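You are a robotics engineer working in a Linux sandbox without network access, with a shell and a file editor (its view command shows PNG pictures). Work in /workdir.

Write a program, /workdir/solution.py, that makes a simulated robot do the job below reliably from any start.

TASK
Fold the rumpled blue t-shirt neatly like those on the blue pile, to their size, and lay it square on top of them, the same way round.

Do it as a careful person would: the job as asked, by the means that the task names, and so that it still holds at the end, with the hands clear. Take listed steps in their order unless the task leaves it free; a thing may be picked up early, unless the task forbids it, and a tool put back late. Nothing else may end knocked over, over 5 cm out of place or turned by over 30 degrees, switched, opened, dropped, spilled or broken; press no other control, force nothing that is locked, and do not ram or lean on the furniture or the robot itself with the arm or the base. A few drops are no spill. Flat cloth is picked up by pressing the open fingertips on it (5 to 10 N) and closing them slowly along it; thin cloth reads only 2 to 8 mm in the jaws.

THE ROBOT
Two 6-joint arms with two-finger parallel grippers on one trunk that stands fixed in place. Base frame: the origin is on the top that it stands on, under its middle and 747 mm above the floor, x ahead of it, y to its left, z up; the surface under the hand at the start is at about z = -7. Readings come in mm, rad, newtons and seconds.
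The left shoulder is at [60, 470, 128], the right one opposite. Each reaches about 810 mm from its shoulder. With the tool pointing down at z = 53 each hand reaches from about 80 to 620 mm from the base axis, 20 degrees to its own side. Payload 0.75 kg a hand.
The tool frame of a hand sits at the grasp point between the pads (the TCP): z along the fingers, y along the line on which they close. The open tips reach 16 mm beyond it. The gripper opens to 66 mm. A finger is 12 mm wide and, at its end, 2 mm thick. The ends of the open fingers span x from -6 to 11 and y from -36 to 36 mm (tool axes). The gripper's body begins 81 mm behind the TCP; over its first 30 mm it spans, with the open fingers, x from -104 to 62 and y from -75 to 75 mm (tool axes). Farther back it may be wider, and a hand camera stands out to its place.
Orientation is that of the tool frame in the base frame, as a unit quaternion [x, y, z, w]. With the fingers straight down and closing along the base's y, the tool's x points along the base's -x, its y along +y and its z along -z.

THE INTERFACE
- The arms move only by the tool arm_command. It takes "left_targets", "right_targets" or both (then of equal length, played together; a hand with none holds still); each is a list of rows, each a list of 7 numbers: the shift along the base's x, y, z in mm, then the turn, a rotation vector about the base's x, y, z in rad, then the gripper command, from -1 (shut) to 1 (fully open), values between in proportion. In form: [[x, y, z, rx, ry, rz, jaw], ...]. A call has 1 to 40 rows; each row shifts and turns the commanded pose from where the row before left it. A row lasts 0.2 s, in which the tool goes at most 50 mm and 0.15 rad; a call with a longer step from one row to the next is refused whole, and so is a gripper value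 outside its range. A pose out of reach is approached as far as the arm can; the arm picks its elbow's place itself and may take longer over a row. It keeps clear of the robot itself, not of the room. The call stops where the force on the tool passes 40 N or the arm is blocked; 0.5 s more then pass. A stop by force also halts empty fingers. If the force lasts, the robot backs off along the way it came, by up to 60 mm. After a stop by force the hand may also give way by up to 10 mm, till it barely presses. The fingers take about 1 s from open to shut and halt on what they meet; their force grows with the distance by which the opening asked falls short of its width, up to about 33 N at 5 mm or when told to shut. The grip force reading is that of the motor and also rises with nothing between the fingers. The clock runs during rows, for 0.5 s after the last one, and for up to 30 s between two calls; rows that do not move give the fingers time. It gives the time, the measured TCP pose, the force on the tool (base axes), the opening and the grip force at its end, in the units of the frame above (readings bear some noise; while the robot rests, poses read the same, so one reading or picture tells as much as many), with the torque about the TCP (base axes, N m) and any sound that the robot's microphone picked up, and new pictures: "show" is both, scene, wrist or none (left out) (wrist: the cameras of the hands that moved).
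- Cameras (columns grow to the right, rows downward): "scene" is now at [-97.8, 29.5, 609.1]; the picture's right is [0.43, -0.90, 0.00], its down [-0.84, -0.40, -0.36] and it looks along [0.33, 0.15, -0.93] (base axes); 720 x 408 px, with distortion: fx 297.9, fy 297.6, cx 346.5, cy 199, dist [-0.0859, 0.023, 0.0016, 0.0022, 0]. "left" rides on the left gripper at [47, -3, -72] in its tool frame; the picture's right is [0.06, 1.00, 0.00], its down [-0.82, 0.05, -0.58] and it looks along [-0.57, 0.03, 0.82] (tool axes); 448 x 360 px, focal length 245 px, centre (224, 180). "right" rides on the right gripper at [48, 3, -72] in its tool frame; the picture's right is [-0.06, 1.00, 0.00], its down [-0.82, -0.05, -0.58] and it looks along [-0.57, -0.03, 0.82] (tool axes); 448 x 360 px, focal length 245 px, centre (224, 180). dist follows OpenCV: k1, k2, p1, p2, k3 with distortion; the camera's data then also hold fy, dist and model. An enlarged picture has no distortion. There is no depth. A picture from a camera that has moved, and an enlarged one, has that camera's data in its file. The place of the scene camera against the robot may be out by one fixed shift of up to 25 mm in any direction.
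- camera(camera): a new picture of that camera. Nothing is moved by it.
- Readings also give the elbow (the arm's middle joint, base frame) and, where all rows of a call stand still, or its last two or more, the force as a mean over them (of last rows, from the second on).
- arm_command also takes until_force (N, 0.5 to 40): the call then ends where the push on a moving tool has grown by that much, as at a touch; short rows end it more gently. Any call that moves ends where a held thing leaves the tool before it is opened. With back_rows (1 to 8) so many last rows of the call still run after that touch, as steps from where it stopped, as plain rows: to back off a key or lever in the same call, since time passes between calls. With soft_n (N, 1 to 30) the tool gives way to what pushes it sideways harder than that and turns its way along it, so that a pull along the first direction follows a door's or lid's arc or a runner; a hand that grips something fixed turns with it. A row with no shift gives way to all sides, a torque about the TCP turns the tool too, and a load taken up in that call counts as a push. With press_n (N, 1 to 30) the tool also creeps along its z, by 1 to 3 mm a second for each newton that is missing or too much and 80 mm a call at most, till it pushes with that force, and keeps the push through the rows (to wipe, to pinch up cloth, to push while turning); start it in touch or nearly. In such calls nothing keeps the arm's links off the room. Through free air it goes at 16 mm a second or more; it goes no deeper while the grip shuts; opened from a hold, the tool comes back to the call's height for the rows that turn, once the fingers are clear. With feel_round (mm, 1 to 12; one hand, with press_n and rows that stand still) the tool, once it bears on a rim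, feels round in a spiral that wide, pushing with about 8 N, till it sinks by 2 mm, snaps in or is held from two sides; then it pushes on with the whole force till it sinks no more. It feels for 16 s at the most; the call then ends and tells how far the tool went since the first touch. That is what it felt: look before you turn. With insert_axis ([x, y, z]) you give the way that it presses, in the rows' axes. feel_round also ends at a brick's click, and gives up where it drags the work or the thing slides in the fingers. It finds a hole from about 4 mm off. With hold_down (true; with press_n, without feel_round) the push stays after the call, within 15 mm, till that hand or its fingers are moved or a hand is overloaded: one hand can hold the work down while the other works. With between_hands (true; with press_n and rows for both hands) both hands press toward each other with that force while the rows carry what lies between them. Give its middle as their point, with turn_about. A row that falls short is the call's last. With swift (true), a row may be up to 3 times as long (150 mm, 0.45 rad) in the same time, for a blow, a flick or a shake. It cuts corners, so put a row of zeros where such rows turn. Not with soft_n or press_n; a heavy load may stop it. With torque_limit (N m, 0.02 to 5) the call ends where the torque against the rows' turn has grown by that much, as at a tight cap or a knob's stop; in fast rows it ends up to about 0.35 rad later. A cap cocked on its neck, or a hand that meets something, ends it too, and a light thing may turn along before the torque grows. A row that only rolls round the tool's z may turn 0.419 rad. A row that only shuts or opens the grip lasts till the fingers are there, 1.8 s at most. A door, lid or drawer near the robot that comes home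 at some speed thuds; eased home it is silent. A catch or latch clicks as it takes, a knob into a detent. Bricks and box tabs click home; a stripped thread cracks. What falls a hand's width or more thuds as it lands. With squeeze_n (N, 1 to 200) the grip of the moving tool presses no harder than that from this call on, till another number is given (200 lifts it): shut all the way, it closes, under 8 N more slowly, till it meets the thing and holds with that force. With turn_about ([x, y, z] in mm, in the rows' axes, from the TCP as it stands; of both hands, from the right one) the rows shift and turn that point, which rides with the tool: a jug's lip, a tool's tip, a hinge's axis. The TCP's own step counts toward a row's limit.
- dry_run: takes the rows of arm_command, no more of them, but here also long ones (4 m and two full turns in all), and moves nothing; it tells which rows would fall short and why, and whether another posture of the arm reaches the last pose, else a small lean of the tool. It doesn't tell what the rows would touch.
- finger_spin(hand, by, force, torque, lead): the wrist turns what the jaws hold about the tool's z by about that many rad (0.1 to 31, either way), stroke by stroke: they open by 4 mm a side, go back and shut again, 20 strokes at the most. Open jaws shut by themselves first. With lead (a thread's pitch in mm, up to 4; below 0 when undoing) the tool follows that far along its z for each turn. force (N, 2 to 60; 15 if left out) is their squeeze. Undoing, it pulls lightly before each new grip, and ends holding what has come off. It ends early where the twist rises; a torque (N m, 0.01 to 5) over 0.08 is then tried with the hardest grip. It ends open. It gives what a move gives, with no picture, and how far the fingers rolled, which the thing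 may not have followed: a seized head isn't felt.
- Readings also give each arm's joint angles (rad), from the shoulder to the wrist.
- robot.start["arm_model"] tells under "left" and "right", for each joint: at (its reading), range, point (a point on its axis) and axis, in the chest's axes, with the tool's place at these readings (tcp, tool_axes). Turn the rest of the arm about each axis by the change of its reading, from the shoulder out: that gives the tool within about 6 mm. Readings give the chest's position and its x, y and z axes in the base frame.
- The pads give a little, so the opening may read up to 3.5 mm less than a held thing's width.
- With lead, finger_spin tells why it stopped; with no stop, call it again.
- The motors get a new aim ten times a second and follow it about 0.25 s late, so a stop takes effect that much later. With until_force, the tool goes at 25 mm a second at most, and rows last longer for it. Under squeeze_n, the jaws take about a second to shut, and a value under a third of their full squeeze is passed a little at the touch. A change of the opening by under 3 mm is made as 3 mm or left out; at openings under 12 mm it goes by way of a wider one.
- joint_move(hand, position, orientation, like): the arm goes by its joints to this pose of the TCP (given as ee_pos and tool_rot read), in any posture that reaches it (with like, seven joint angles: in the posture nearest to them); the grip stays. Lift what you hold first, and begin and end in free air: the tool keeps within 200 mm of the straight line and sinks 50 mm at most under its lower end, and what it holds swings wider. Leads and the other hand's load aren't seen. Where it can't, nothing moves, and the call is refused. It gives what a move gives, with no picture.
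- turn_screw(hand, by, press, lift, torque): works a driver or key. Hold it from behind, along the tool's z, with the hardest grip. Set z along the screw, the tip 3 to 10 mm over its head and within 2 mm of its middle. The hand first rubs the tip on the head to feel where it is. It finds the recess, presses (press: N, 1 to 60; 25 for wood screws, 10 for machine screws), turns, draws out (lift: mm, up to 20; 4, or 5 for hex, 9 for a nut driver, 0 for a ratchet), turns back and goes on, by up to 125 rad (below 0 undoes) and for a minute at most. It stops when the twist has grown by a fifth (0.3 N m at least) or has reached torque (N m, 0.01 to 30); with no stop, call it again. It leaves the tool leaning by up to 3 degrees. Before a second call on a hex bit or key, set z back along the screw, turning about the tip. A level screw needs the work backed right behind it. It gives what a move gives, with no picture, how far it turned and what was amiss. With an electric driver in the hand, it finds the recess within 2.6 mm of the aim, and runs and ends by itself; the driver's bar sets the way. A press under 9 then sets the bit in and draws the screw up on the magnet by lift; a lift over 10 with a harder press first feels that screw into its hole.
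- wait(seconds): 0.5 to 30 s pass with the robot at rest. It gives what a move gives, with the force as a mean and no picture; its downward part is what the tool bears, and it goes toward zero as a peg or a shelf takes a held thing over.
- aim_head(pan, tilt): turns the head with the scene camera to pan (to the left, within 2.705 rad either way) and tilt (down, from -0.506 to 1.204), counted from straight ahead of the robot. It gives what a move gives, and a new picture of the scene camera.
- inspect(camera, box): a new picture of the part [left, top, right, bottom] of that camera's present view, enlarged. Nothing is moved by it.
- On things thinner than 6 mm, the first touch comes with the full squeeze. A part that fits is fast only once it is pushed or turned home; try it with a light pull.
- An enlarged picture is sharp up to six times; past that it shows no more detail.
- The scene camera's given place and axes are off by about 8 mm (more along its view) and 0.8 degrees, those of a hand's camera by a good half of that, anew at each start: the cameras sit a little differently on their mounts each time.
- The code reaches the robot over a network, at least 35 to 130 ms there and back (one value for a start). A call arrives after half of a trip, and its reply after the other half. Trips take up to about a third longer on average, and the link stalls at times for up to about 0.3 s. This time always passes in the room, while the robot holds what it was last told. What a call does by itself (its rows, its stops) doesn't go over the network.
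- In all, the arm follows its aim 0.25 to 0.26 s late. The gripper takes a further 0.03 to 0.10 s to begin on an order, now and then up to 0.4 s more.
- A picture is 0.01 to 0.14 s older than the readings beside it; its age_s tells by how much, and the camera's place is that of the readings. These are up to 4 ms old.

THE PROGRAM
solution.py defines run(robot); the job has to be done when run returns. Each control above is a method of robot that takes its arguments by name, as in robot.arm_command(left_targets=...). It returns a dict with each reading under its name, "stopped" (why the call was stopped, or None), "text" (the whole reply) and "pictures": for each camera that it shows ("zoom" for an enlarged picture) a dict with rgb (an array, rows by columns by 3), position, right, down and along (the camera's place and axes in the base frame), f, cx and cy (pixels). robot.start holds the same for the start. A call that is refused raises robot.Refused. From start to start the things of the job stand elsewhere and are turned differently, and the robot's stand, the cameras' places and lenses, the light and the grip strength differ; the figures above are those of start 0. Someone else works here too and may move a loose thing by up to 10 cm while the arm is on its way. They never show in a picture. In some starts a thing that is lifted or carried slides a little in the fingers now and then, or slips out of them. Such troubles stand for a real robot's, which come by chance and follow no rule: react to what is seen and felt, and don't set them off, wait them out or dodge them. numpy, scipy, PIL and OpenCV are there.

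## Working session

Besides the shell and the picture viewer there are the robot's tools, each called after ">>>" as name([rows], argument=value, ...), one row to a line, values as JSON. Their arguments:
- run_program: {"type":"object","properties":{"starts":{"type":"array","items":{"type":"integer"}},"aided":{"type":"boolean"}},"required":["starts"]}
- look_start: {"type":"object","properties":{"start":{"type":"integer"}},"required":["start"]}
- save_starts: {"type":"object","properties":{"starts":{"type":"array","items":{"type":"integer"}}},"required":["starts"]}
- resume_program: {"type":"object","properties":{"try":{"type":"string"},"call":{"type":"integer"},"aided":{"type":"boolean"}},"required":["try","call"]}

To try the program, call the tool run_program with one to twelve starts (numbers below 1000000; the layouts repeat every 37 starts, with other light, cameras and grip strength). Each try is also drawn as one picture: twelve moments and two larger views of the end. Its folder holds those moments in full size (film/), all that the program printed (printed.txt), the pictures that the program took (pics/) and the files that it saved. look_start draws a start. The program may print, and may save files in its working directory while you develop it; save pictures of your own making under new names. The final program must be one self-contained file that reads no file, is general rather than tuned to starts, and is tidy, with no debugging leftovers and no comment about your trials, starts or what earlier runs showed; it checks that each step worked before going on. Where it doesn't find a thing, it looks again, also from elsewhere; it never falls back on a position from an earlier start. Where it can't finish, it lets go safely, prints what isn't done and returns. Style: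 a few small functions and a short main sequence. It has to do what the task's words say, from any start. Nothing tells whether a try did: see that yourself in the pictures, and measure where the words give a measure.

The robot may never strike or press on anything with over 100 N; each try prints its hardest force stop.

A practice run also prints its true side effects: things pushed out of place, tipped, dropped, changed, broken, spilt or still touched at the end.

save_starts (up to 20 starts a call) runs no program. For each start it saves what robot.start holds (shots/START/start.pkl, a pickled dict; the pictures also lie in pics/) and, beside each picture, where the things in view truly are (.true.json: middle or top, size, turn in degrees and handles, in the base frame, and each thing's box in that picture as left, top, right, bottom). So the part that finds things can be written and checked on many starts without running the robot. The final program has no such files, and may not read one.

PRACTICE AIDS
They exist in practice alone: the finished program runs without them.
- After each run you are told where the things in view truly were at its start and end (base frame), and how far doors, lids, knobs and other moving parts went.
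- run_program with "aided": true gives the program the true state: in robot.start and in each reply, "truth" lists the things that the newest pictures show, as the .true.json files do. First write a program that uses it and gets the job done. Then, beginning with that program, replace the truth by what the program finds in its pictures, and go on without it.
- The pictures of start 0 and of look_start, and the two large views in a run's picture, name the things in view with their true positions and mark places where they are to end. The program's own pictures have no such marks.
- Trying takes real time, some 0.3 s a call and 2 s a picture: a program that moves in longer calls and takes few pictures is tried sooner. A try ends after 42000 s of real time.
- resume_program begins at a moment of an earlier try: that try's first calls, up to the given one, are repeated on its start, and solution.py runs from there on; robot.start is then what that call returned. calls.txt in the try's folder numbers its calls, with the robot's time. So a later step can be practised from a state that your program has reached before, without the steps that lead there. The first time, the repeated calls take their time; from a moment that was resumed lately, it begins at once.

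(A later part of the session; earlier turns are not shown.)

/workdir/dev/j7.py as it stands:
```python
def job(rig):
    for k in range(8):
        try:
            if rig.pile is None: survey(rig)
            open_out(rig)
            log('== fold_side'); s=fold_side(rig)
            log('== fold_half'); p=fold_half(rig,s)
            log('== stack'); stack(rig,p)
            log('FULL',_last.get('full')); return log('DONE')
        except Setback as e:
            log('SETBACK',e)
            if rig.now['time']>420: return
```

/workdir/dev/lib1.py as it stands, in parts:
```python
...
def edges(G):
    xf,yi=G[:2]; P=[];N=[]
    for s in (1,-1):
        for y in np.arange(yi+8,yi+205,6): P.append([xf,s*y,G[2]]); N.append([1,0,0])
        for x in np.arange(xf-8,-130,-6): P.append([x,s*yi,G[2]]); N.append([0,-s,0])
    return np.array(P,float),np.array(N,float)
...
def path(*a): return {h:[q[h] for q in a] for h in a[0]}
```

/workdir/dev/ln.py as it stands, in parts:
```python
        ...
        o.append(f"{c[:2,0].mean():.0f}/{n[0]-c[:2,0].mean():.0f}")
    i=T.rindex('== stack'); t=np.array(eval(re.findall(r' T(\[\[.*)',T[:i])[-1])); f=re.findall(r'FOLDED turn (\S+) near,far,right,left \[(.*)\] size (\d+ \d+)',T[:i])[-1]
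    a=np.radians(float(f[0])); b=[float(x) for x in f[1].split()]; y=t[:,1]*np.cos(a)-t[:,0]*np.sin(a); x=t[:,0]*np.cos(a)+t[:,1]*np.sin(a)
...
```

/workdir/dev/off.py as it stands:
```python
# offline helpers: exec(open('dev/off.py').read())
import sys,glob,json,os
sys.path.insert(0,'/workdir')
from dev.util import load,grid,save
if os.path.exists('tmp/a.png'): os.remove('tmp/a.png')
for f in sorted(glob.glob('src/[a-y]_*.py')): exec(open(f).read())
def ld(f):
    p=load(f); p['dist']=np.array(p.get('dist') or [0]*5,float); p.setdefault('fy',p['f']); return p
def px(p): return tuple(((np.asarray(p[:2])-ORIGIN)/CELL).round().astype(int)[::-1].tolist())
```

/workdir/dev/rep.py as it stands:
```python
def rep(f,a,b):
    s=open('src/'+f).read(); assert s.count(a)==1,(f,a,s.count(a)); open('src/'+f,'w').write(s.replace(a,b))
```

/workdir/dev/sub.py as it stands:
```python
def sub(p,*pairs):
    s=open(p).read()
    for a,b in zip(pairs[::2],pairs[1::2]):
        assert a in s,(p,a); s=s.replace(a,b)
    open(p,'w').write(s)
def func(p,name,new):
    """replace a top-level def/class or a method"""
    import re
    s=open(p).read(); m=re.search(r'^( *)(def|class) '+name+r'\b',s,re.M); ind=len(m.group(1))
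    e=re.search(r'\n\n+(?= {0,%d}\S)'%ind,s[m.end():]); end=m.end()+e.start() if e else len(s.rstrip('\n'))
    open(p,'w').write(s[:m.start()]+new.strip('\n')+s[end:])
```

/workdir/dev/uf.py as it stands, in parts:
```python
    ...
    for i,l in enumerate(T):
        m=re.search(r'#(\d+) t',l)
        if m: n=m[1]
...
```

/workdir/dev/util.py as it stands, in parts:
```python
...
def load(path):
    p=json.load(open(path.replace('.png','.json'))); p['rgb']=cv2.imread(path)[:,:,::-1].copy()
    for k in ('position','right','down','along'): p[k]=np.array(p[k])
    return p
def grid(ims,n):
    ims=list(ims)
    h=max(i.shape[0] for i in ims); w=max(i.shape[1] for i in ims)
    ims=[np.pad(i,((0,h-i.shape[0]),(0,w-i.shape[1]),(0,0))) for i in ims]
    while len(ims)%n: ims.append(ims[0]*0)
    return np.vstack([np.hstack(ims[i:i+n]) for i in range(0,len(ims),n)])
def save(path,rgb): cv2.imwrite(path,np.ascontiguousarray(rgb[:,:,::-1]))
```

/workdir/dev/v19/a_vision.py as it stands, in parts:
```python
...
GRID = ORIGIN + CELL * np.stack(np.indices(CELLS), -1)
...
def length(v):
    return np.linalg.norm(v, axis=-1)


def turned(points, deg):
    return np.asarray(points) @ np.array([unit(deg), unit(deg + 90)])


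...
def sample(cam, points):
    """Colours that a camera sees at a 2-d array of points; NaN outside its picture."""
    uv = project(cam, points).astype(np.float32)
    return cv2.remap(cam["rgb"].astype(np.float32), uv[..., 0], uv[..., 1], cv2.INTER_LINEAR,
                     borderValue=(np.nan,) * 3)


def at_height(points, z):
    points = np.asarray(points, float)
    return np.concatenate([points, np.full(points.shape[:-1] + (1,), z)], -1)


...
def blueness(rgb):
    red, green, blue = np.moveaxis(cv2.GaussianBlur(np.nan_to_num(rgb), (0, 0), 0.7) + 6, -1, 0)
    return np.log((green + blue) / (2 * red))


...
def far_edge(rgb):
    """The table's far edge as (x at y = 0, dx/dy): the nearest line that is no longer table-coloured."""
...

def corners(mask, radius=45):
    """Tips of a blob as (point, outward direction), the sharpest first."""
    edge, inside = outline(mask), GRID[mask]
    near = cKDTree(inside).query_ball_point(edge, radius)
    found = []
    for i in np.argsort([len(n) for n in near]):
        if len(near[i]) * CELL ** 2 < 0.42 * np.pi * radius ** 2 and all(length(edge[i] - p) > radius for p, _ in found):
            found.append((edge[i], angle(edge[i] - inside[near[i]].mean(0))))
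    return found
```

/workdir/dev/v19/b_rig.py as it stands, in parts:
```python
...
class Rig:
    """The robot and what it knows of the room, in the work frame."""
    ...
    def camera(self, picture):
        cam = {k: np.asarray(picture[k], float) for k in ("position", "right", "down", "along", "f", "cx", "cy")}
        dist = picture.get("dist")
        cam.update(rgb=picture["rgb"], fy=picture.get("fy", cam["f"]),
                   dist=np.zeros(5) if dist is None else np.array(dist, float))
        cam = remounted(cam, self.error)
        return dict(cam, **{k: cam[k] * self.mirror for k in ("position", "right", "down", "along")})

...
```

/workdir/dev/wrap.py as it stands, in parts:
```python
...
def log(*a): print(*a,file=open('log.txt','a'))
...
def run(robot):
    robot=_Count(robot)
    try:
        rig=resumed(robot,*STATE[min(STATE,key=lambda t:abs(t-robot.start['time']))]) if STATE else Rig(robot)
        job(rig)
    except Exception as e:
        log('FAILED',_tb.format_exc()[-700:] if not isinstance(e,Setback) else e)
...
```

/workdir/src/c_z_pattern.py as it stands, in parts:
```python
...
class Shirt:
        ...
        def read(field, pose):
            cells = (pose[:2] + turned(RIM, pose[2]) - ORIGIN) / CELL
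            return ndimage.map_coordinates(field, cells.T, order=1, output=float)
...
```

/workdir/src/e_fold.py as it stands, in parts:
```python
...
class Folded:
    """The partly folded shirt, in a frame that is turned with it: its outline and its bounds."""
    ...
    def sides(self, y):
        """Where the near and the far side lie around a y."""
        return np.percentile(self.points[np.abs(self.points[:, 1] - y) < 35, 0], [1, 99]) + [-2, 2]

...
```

View /workdir/tmp/a.png

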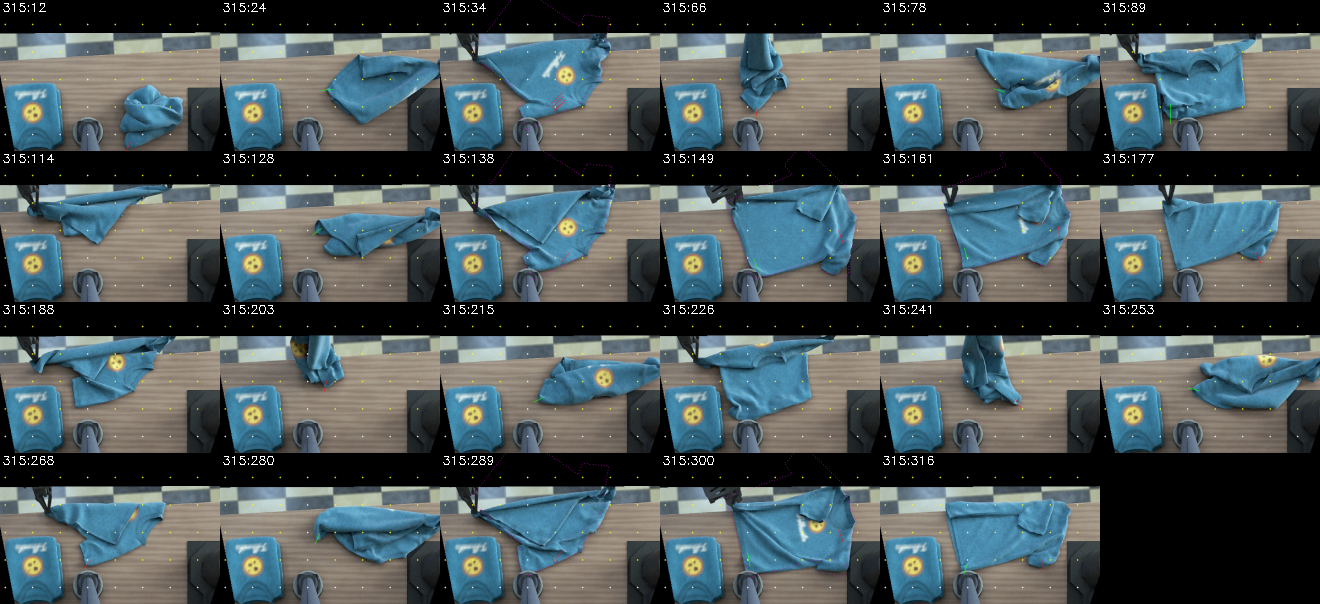

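```bash
cd /workdir && cat > dev/edges.py <<'E'
# usage: edges.py cols run... -> top view with the estimated far edge
exec(open('dev/off.py').read())
import pickle
o=[]
for d in sorted(sum([glob.glob('runs/'+x) for x in sys.argv[2:]],[])):
    if not os.path.exists(d+'/state.pkl'): continue
    f=sorted(glob.glob(d+'/pics/*scene.png'))[1]; st=pickle.load(open(d+'/state.pkl','rb'))
    r=Rig.__new__(Rig); r.error=st['error']; r.mirror=st['mirror']; c=json.load(open(f[:-3]+'json')); c['rgb']=cv2.imread(f)[...,::-1]; cam=r.camera(c)
    v=sample(cam,at_height(GRID,-4)); e=far_edge(v)
    if sys.argv[1]!='0' or abs(e[0]-st['edge'][0])>8 or abs(e[1]-st['edge'][1])>.025: print(d,np.round(st['edge'],2),np.round(e,2))
    else: continue
    im=np.ascontiguousarray(np.nan_to_num(v).astype(np.uint8)); cv2.line(im,px([e[0]-500*e[1],-500]),px([e[0]+500*e[1],500]),(255,0,0)); o.append(cv2.resize(im[::-1,::-1],None,fx=.5,fy=.5,interpolation=cv2.INTER_AREA))
save('tmp/a.png',grid(o,int(sys.argv[1]) or 4))
E
python3 dev/edges.py 5 068_start315 068_start314 060_start114 059_start98 065_start241
```

```text
runs/059_start98 [ 3.08e+02 -3.00e-02] [ 3.08e+02 -3.00e-02]
runs/060_start114 [ 2.68e+02 -1.00e-02] [ 2.68e+02 -1.00e-02]
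runs/065_start241 [ 3.36e+02 -6.00e-02] [ 3.36e+02 -6.00e-02]
runs/068_start314 [ 2.52e+02 -1.10e-01] [ 2.52e+02 -1.10e-01]
runs/068_start315 [ 3.08e+02 -1.90e-01] [ 3.08e+02 -1.90e-01]
```

View /workdir/tmp/a.png

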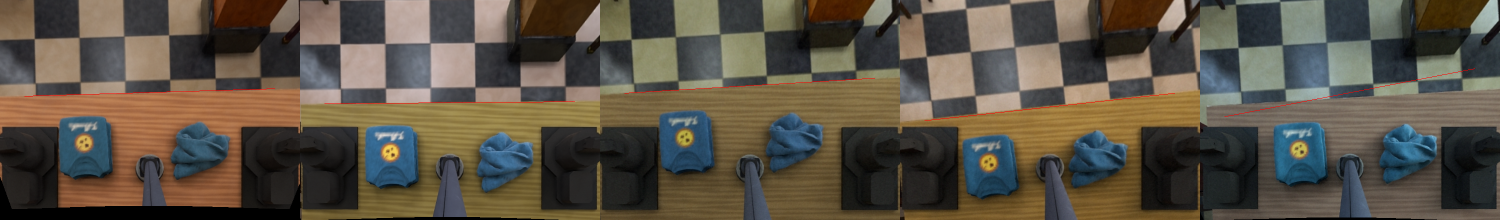

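```bash
cd /workdir && cat > tmp/e1.py <<'E'
exec(open('dev/off.py').read())
import pickle
V={}
for d in sorted(glob.glob('runs/0[3-9]*')):
    if not os.path.exists(d+'/state.pkl'): continue
    fs=sorted(glob.glob(d+'/pics/*scene.png'))
    if len(fs)<2 or 'survey.park' not in open(d+'/log.txt').read(): continue
    f=fs[1]; st=pickle.load(open(d+'/state.pkl','rb'))
    r=Rig.__new__(Rig); r.error=st['error']; r.mirror=st['mirror']; c=json.load(open(f[:-3]+'json')); c['rgb']=cv2.imread(f)[...,::-1]; cam=r.camera(c)
    V[int(d.split('start')[1])]=(sample(cam,at_height(GRID,-4)).astype(np.float16),st['edge'])
pickle.dump(V,open('tmp/edges.pkl','wb')); print(len(V))
E
python3 tmp/e1.py; cat > tmp/e2.py <<'E'
exec(open('dev/off.py').read())
import pickle,time
V=pickle.load(open('tmp/edges.pkl','rb'))
def far_edge(rgb):
    logs = np.log(cv2.GaussianBlur(rgb, (0, 0), 1.5) + 8)
    cloth = ndimage.binary_dilation(ndimage.binary_fill_holes(blueness(rgb) > 0.3), iterations=12)
    step = np.roll(logs, -4, 0) - np.roll(logs, 4, 0)
    contrast = np.minimum(length(step - 0.8 * step.mean(-1, keepdims=True)), 0.2)
    known = np.isfinite(contrast) & ~cloth & (np.abs(GRID[..., 1]) < 420) & (np.abs(GRID[..., 0] - 430) < 235)
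    x, y = GRID[known].T
    slopes, lines = np.arange(-0.2, 0.2, 0.01), []
    for slope in slopes:
        rows = np.round((x - slope * y) / 4).astype(int)
        lines.append(np.bincount(rows, contrast[known], 200) / (np.bincount(rows, minlength=200) + 150))
    lines = ndimage.gaussian_filter(np.array(lines), 1)
    best=lines.max(0)
    return best,lines,slopes
out=[]
for k,(v,e) in V.items():
    b,lines,sl=far_edge(v.astype(np.float32)); i=int(e[0]/4)
    s,j=np.unravel_index(lines[:,max(i-8,0):i+8].argmax(),lines[:,max(i-8,0):i+8].shape)
    out.append((round(b[i-8:i+8].max(),3),round(b[:i-22].max(),3),k,int(e[0]),4*(j+i-8),round(e[1],2),round(sl[s],2)))
out=[tuple(map(float,o)) for o in out]
print(sorted(out)[:14]); print(sorted(out,key=lambda o:-o[1])[:8]); print([o for o in out if abs(o[3]-o[4])>8 or abs(o[5]-o[6])>.025]); print(np.mean([o[4]-o[3] for o in out if o[3]<550]))
E
python3 tmp/e2.py
```

```text
86
[(0.095, 0.134, 120.0, 748.0, 716.0, 0.19, -0.2), (0.125, 0.027, 193.0, 424.0, 424.0, -0.1, -0.11), (0.131, 0.03, 116.0, 448.0, 448.0, -0.06, -0.06), (0.133, 0.055, 46.0, 684.0, 652.0, -0.19, -0.02), (0.134, 0.026, 90.0, 408.0, 408.0, -0.01, -0.02), (0.135, 0.03, 84.0, 428.0, 428.0, -0.01, 0.0), (0.135, 0.031, 190.0, 448.0, 448.0, -0.06, -0.07), (0.14, 0.03, 58.0, 480.0, 480.0, -0.05, -0.05), (0.143, 0.028, 279.0, 372.0, 400.0, 0.16, -0.02), (0.144, 0.025, 252.0, 460.0, 460.0, 0.01, 0.01), (0.144, 0.03, 188.0, 468.0, 468.0, 0.0, -0.01), (0.147, 0.032, 87.0, 412.0, 412.0, -0.03, -0.05), (0.147, 0.034, 287.0, 440.0, 436.0, -0.06, -0.06), (0.148, 0.039, 186.0, 484.0, 484.0, -0.01, 0.0)]
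[(0.095, 0.134, 120.0, 748.0, 716.0, 0.19, -0.2), (0.169, 0.1, 148.0, 636.0, 636.0, -0.04, -0.05), (0.168, 0.082, 300.0, 640.0, 640.0, -0.06, -0.06), (0.165, 0.07, 189.0, 640.0, 644.0, -0.07, -0.06), (0.167, 0.067, 314.0, 252.0, 256.0, -0.11, -0.11), (0.167, 0.065, 86.0, 360.0, 360.0, 0.11, 0.11), (0.169, 0.058, 254.0, 364.0, 368.0, -0.08, -0.08), (0.168, 0.057, 91.0, 448.0, 452.0, -0.09, -0.09)]
[(0.154, 0.044, 60.0, 368.0, 380.0, -0.1, -0.11), (0.133, 0.055, 46.0, 684.0, 652.0, -0.19, -0.02), (0.095, 0.134, 120.0, 748.0, 716.0, 0.19, -0.2), (0.143, 0.028, 279.0, 372.0, 400.0, 0.16, -0.02), (0.154, 0.042, 315.0, 308.0, 336.0, -0.19, -0.06)]
2.787878787878788
```

```bash
cd /workdir && cat > tmp/ed.py <<'E'
exec(open('dev/sub.py').read())
func('src/a_vision.py','far_edge','''
def far_edge(rgb):
    """The table's far edge as (x at y = 0, dx/dy): the nearest line along which the colour changes."""
    logs = np.log(cv2.GaussianBlur(rgb, (0, 0), 1.5) + 8)
    cloth = ndimage.binary_dilation(ndimage.binary_fill_holes(blueness(rgb) > 0.3), iterations=12)
    step = np.roll(logs, -4, 0) - np.roll(logs, 4, 0)
    contrast = np.clip(length(step - 0.87 * step.mean(-1, keepdims=True)) - 0.03, 0, 0.11)
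    known = np.isfinite(contrast) & ~cloth & (np.abs(GRID - [430, 0]) < [235, 420]).all(-1)
    x, y = GRID[known].T
    slopes, lines = np.arange(-0.2, 0.2, 0.01), []
    for slope in slopes:
        rows = np.round((x - slope * y) / 4).astype(int)
        lines.append(np.bincount(rows, contrast[known], 200) / (np.bincount(rows, minlength=200) + 150))
    lines = ndimage.gaussian_filter(lines, 1)
    first = np.argmax(lines.max(0) > 0.65 * lines.max())
    best, row = np.unravel_index(lines[:, :first + 5].argmax(), (len(slopes), first + 5))
    return 4.0 * row - 2, slopes[best]
''')
E
python3 tmp/ed.py; cat > tmp/e2.py <<'E'
exec(open('dev/off.py').read())
import pickle,re
V=pickle.load(open('tmp/edges.pkl','rb'))
s=open('src/a_vision.py').read(); exec(s[s.index('def far_edge'):s.index('def corners')].replace('slopes[best]','slopes[best],lines[best,row]/lines.max(),lines[:,:row-20].max()/lines.max(),lines.max()'))
o=[];A=[]
for k,(v,e) in V.items():
    n=far_edge(v.astype(np.float32)); A.append([k,*n])
    if abs(n[0]-e[0])>7 or abs(n[1]-e[1])>.025:
        print(k,np.round(e,2),np.round(n,2)); im=np.ascontiguousarray(np.nan_to_num(v).astype(np.uint8)); cv2.line(im,px([n[0]-500*n[1],-500]),px([n[0]+500*n[1],500]),(255,0,0)); o.append(cv2.resize(im[::-1,::-1],None,fx=.5,fy=.5,interpolation=cv2.INTER_AREA))
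A=np.array(A); np.set_printoptions(suppress=True,precision=2); print(np.sort(A[:,3])[:6],np.sort(A[:,4])[-6:],np.sort(A[:,5])[:4]); print(np.sort(A[:,1]))
save('tmp/a.png',grid(o,4))
E
python3 tmp/e2.py
```

```text
46 [ 6.84e+02 -1.90e-01] [ 6.5e+02 -3.0e-02  1.0e+00  2.4e-01  7.0e-02]
120 [7.48e+02 1.90e-01] [ 6.58e+02 -5.00e-02  1.00e+00  2.10e-01  8.00e-02]
279 [3.72e+02 1.60e-01] [ 3.98e+02 -2.00e-02  1.00e+00  1.60e-01  8.00e-02]
315 [ 3.08e+02 -1.90e-01] [ 2.86e+02 -6.00e-02  9.90e-01  1.70e-01  8.00e-02]
[0.95 0.99 0.99 1.   1.   1.  ] [0.34 0.4  0.4  0.48 0.56 0.63] [0.07 0.08 0.08 0.08]
[254. 266. 286. 306. 334. 354. 358. 358. 358. 362. 362. 366. 366. 366.
 370. 370. 370. 398. 398. 398. 398. 398. 402. 402. 406. 410. 410. 410.
 414. 418. 418. 418. 422. 422. 422. 422. 426. 426. 430. 430. 430. 434.
 434. 434. 434. 434. 438. 438. 442. 442. 446. 446. 450. 450. 458. 458.
 458. 466. 466. 466. 470. 478. 478. 478. 482. 486. 598. 602. 610. 614.
 622. 630. 630. 634. 634. 638. 638. 638. 638. 638. 642. 642. 646. 650.
 654. 658.]
```

View /workdir/tmp/a.png

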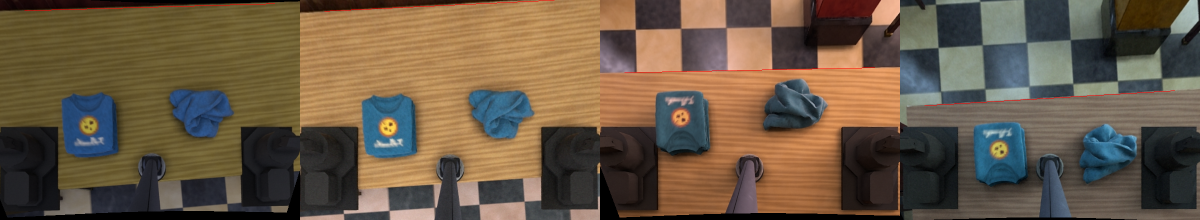

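```bash
cd /workdir && cat > tmp/ed.py <<'E'
exec(open('dev/rep.py').read())
rep('a_vision.py','''    first = np.argmax(lines.max(0) > 0.65 * lines.max())
''','''    lines[len(slopes) // 2, 175] = 0.045  # stands for an edge that lies beyond the view
    first = np.argmax(lines.max(0) > 0.8 * lines.max())
''')
E
python3 tmp/ed.py; python3 tmp/e2.py | head -5; python3 dev/seq.py 6 0.55 068_start314:0:215; cp tmp/a.png tmp/b.png; python3 dev/seq.py 6 0.6 068_start302:44:105 068_start303:60:128  068_start300:155:218
```

```text
46 [ 6.84e+02 -1.90e-01] [ 6.5e+02 -3.0e-02  1.0e+00  2.4e-01  7.0e-02]
120 [7.48e+02 1.90e-01] [ 6.58e+02 -5.00e-02  1.00e+00  2.10e-01  8.00e-02]
279 [3.72e+02 1.60e-01] [ 3.98e+02 -2.00e-02  1.00e+00  1.60e-01  8.00e-02]
315 [ 3.08e+02 -1.90e-01] [ 2.86e+02 -6.00e-02  9.90e-01  1.70e-01  8.00e-02]
[0.95 0.99 1.   1.   1.   1.  ] [0.34 0.4  0.4  0.48 0.56 0.63] [0.07 0.08 0.08 0.08]
```

View /workdir/tmp/b.png

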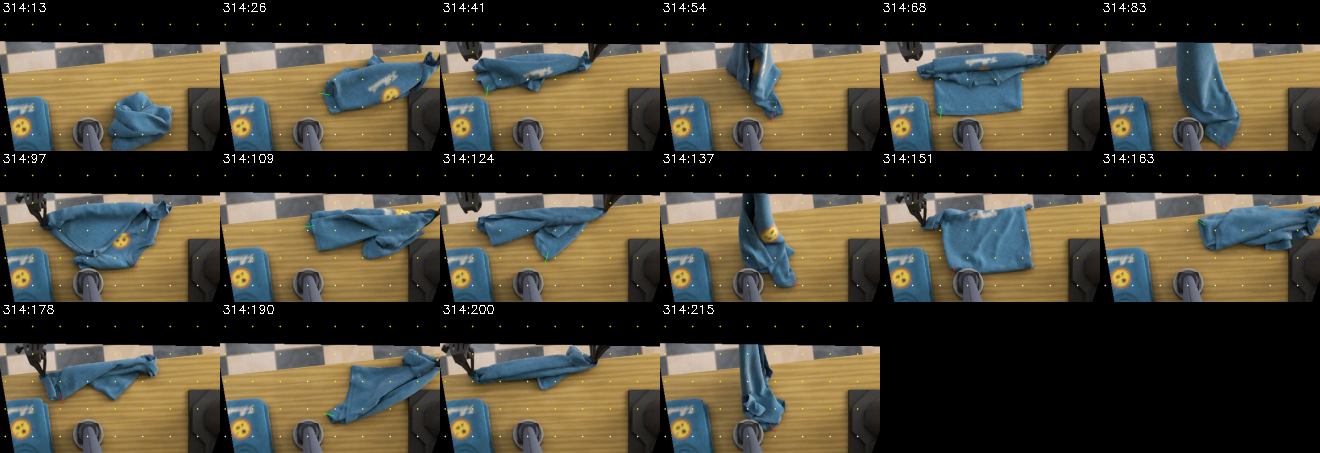

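View /workdir/tmp/a.png

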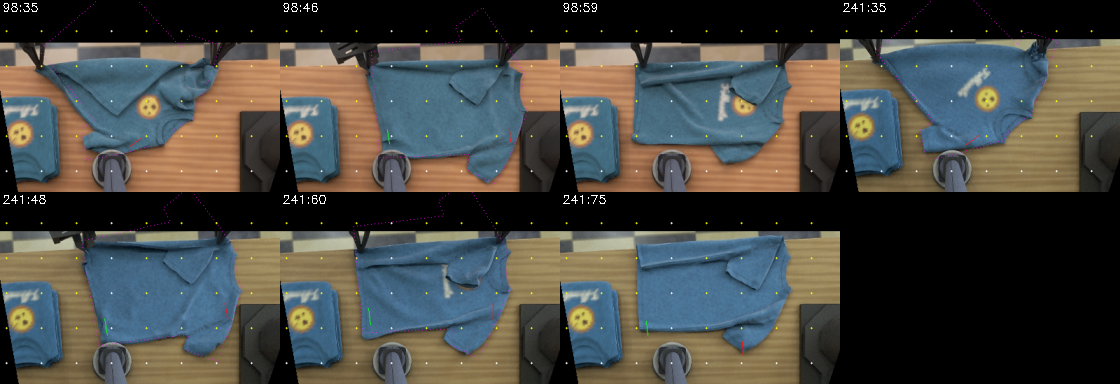

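```bash
cd /workdir; grep -n "0.045\|0.8 \* lines" src/a_vision.py; diff -r src dev/v19 | grep -c '^<'; grep "lay_out.move\|open_out.pinch.grip\|^shirt" runs/068_start315/log.txt | sed 's/ T\[\[.*//; s/ r[0-9]* / /' | cut -c1-140 | tail -15; grep "lay_out.move\|pinch.grip\|^shirt\|SETBACK\|SHORT" runs/059_start98/log.txt | sed 's/ T\[\[.*//; s/ r[0-9]* / /' | cut -c1-140 | head -18; python3 dev/seq.py 4 0.7 059_start98:30:62 065_start241:30:80
```

```text
194:    lines[len(slopes) // 2, 175] = 0.045  # stands for an edge that lies beyond the view
195:    first = np.argmax(lines.max(0) > 0.8 * lines.max())
24
shirt 0.96 [456. 118. 142.] 4.6 up 42696.0
open_out.lay_out.move #286 t552.2  |l [50,125,320] h-79 t1 F[0,7,-7] g2.5 |r [116,-333,301] h100 t1 F[3,6,4] g3.1 
open_out.lay_out.move #287 t554.1  |l [45,124,271] h-79 t1 F[0,-13,6] g2.5 |r [114,-341,276] h101 t0 F[0,6,5] g3.1 
open_out.lay_out.move #288 t558.6  |l [260,180,19] h-79 t31 F[-4,3,2] g2.5 |r [348,-296,8] h101 t30 F[-9,-2,1] g3.1 
shirt 0.95 [438. 119. 143.] 5.6 down 48432.0
open_out.pinch.grip #295 t572.8  |r [113,-108,3] h52 t1 F[-2,-3,11] g4.0 
open_out.lay_out.move #297 t580.4  |l [42,12,349] h35 t27 F[-1,11,-9] g2.5 |r [26,-350,374] h100 t8 F[-2,3,5] g3.7 
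open_out.lay_out.move #298 t582.4  |l [37,12,327] h36 t21 F[1,-7,8] g2.5 |r [28,-361,325] h101 t0 F[-3,4,6] g3.7 
open_out.lay_out.move #299 t586.9  |l [286,58,16] h36 t1 F[0,-2,4] g2.5 |r [351,-308,7] h101 t31 F[-8,-3,1] g3.7 
shirt 0.93 [180.  37. 198.] 9.3 up 84984.0
open_out.pinch.grip #307 t600.6  |l [98,-3,0] h-81 t9 F[0,6,8] g3.4 |r [188,-338,1] h112 t0 F[-3,-2,14] g3.7 
open_out.lay_out.move #309 t606.5  |l [71,4,364] h-79 t28 F[0,-3,4] g3.4 |r [26,-339,362] h100 t6 F[0,5,5] g3.4 
open_out.lay_out.move #310 t608.4  |l [65,15,337] h-79 t20 F[-1,0,4] g3.4 |r [26,-347,325] h101 t0 F[-2,4,7] g3.4 
open_out.lay_out.move #311 t612.8  |l [285,58,7] h-79 t30 F[-4,6,4] g3.4 |r [346,-288,8] h101 t30 F[-8,-4,1] g3.4 
shirt 0.97 [199.  66. 198.] 6.2 down 73920.0
take_tip.pinch.grip #17 t27.0  |r [-30,-106,-4] h65 t26 F[2,-1,16] g2.5 
take_tip.pinch.grip #30 t54.1  |l [187,10,-8] h177 t4 F[0,-4,12] g2.5 
open_out.lay_out.move #32 t59.9  |l [70,171,314] h-89 t4 F[0,-11,8] g2.5 |r [59,-280,293] h91 t1 F[0,8,5] g2.2 
open_out.lay_out.move #33 t61.8  |l [63,182,268] h-88 t0 F[-1,-10,4] g2.5 |r [58,-285,269] h92 t0 F[1,7,6] g2.2 
open_out.lay_out.move #34 t66.1  |l [281,196,5] h-88 t31 F[-7,5,3] g2.5 |r [295,-282,3] h92 t30 F[-7,-2,2] g2.2 
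shirt 0.88 [444.  91. 131.] 10.7 up 52752.0
open_out.pinch.grip #41 t80.3  |r [84,-65,-4] h37 t5 F[1,0,16] g6.8 
open_out.lay_out.move #43 t88.2  |l [42,58,346] h26 t17 F[-1,7,-8] g2.2 |r [-27,-298,367] h91 t2 F[4,-3,-9] g5.6 
open_out.lay_out.move #44 t90.4  |l [37,59,325] h27 t7 F[-1,-4,4] g2.2 |r [-35,-303,317] h92 t0 F[-1,10,7] g5.6 
open_out.lay_out.move #45 t94.7  |l [287,69,2] h27 t0 F[0,-6,4] g2.2 |r [294,-301,5] h92 t31 F[-7,1,2] g5.6 
shirt 0.94 [189.  47. 184.] 7.2 down 84296.0
open_out.pinch.grip #53 t117.1  |l [97,11,-5] h-83 t30 F[0,-2,9] g4.3 |r [102,-337,-5] h97 t15 F[0,3,12] g4.0 
open_out.lay_out.move #55 t122.5  |l [71,46,359] h-88 t16 F[1,-15,12] g4.0 |r [-28,-302,351] h92 t1 F[2,-5,-8] g3.7 
open_out.lay_out.move #56 t124.4  |l [65,64,323] h-88 t7 F[0,-11,8] g4.0 |r [-34,-301,318] h91 t0 F[-1,6,6] g3.7 
open_out.lay_out.move #57 t128.7  |l [286,77,8] h-88 t31 F[-9,8,0] g3.7 |r [295,-301,4] h92 t31 F[-8,-2,1] g3.7 
shirt 0.93 [232. 110. 181.] 9.5 up 72308.0
take_tip.pinch.grip #68 t143.1  |l [32,-156,-6] h-110 t14 F[1,-19,12] g2.5 
take_tip.pinch.grip #81 t166.0  |r [113,-43,-4] h-14 t5 F[0,2,14] g5.0 
```

View /workdir/tmp/a.png

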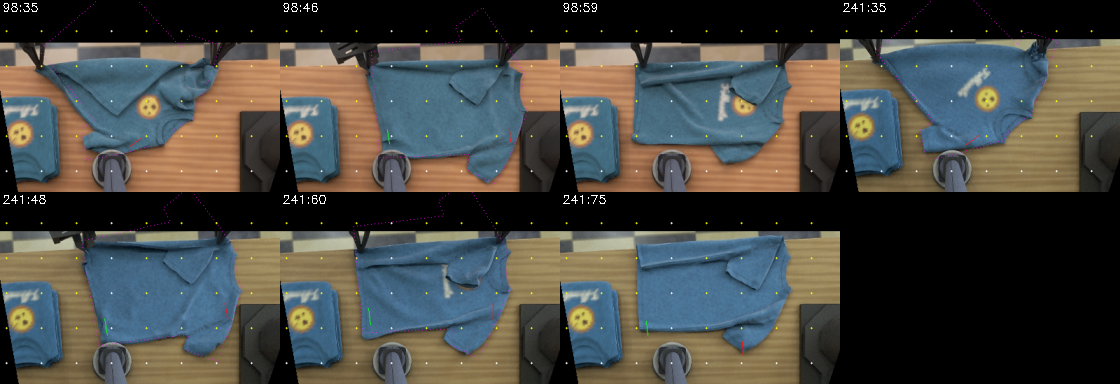

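```bash
cd /workdir && cat > dev/nk.py <<'E'
# neck position across the strip / packet, and pictures of the strips' collar ends
exec(open('dev/off.py').read())
import re
o=[];A=[]
for d in sorted(sum([glob.glob('runs/'+a) for a in sys.argv[1:]],[])):
    T=open(d+'/log.txt').read()
    if '== stack' not in T: continue
    row=[]
    for key,th in (('== fold_half',10),('== stack',16)):
        i=T[:T.index('== stack')+9].rindex(key); n=int(re.findall(r'#(\d+) t',T[:i])[-1]); t=np.array(eval(re.findall(r' T(\[\[.*)',T[:i])[-1]))
        f=[f for f in sorted(glob.glob(d+'/m*.npz')) if int(f[-7:-4])>n][0]; z=np.load(f)
        shirt_view=lambda *a:(z['view'],z['mask']); s=Folded(None,th); x=turned(t[4,:2],-s.turn)[0]
        for y in ((35,110,230,390) if th==10 else (35,)):
            a,b=s.sides(s.right+y); row+=[b-x,x-a]
        if th==10:
            im=np.ascontiguousarray(z['view']); cv2.circle(im,px(t[4]),1,(255,0,0),-1); c=px(t[4]); o.append(cv2.resize(im[c[1]-65:c[1]+65,c[0]-15:c[0]+85][::-1,::-1],None,fx=1.4,fy=1.4))
    A.append(row); print(d[5:].replace('_start',':'),np.round(row).astype(int))
print('far,near at 35,110,230,390 | packet 35',np.mean(A,0).round(),np.std(A,0).round())
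save('tmp/a.png',grid(o[-20:],10))
E
python3 dev/nk.py '065_*' '067_*' '068_*' | tail -22
```

```text
067:254 [107  65 108  64 100  65  97  63 106  67]
067:259 [116  58 110  60 106  60 108  54 111  62]
067:268 [93 85 94 87 88 85 93 69 89 89]
067:274 [124  52 125  55 123  49 124  34 113  57]
067:276 [113  57 110  54 111  51 108  49 105  61]
067:280 [113  50 112  47 109  50 105  50 101  61]
067:281 [110  54 116  51 106  50 104  55 101  65]
067:284 [109  69 107  62 105  54 108  42  98  73]
067:287 [111  61 110  61 102  62  97  54 105  67]
067:290 [ 97  66  98  68  96  68  99  66 101  70]
067:293 [130  59 125  61 123  51 130  40 120  66]
068:297 [113  65 115  59 111  59 103  55 109  67]
068:299 [112  63 111  58 110  55 112  43 103  66]
068:300 [92 87 95 86 93 77 90 65 85 90]
068:302 [126  79 126  71 118  61 112  62 113  85]
068:303 [106  82 104  84 102  84 100  68 102  85]
068:306 [117  67 113  65 105  65 103  61 111  69]
068:308 [109  73 107  74 108  70 108  61 101  77]
068:320 [112  67 109  66 107  63 103  62 103  72]
068:331 [117  78 113  77  99  80  88  75 112  79]
068:332 [120  66 120  62 114  58 108  54 113  69]
far,near at 35,110,230,390 | packet 35 [112.  66. 111.  64. 107.  62. 105.  57. 105.  71.] [ 8. 11.  8. 11.  8. 11. 10. 10.  7.  9.]
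```

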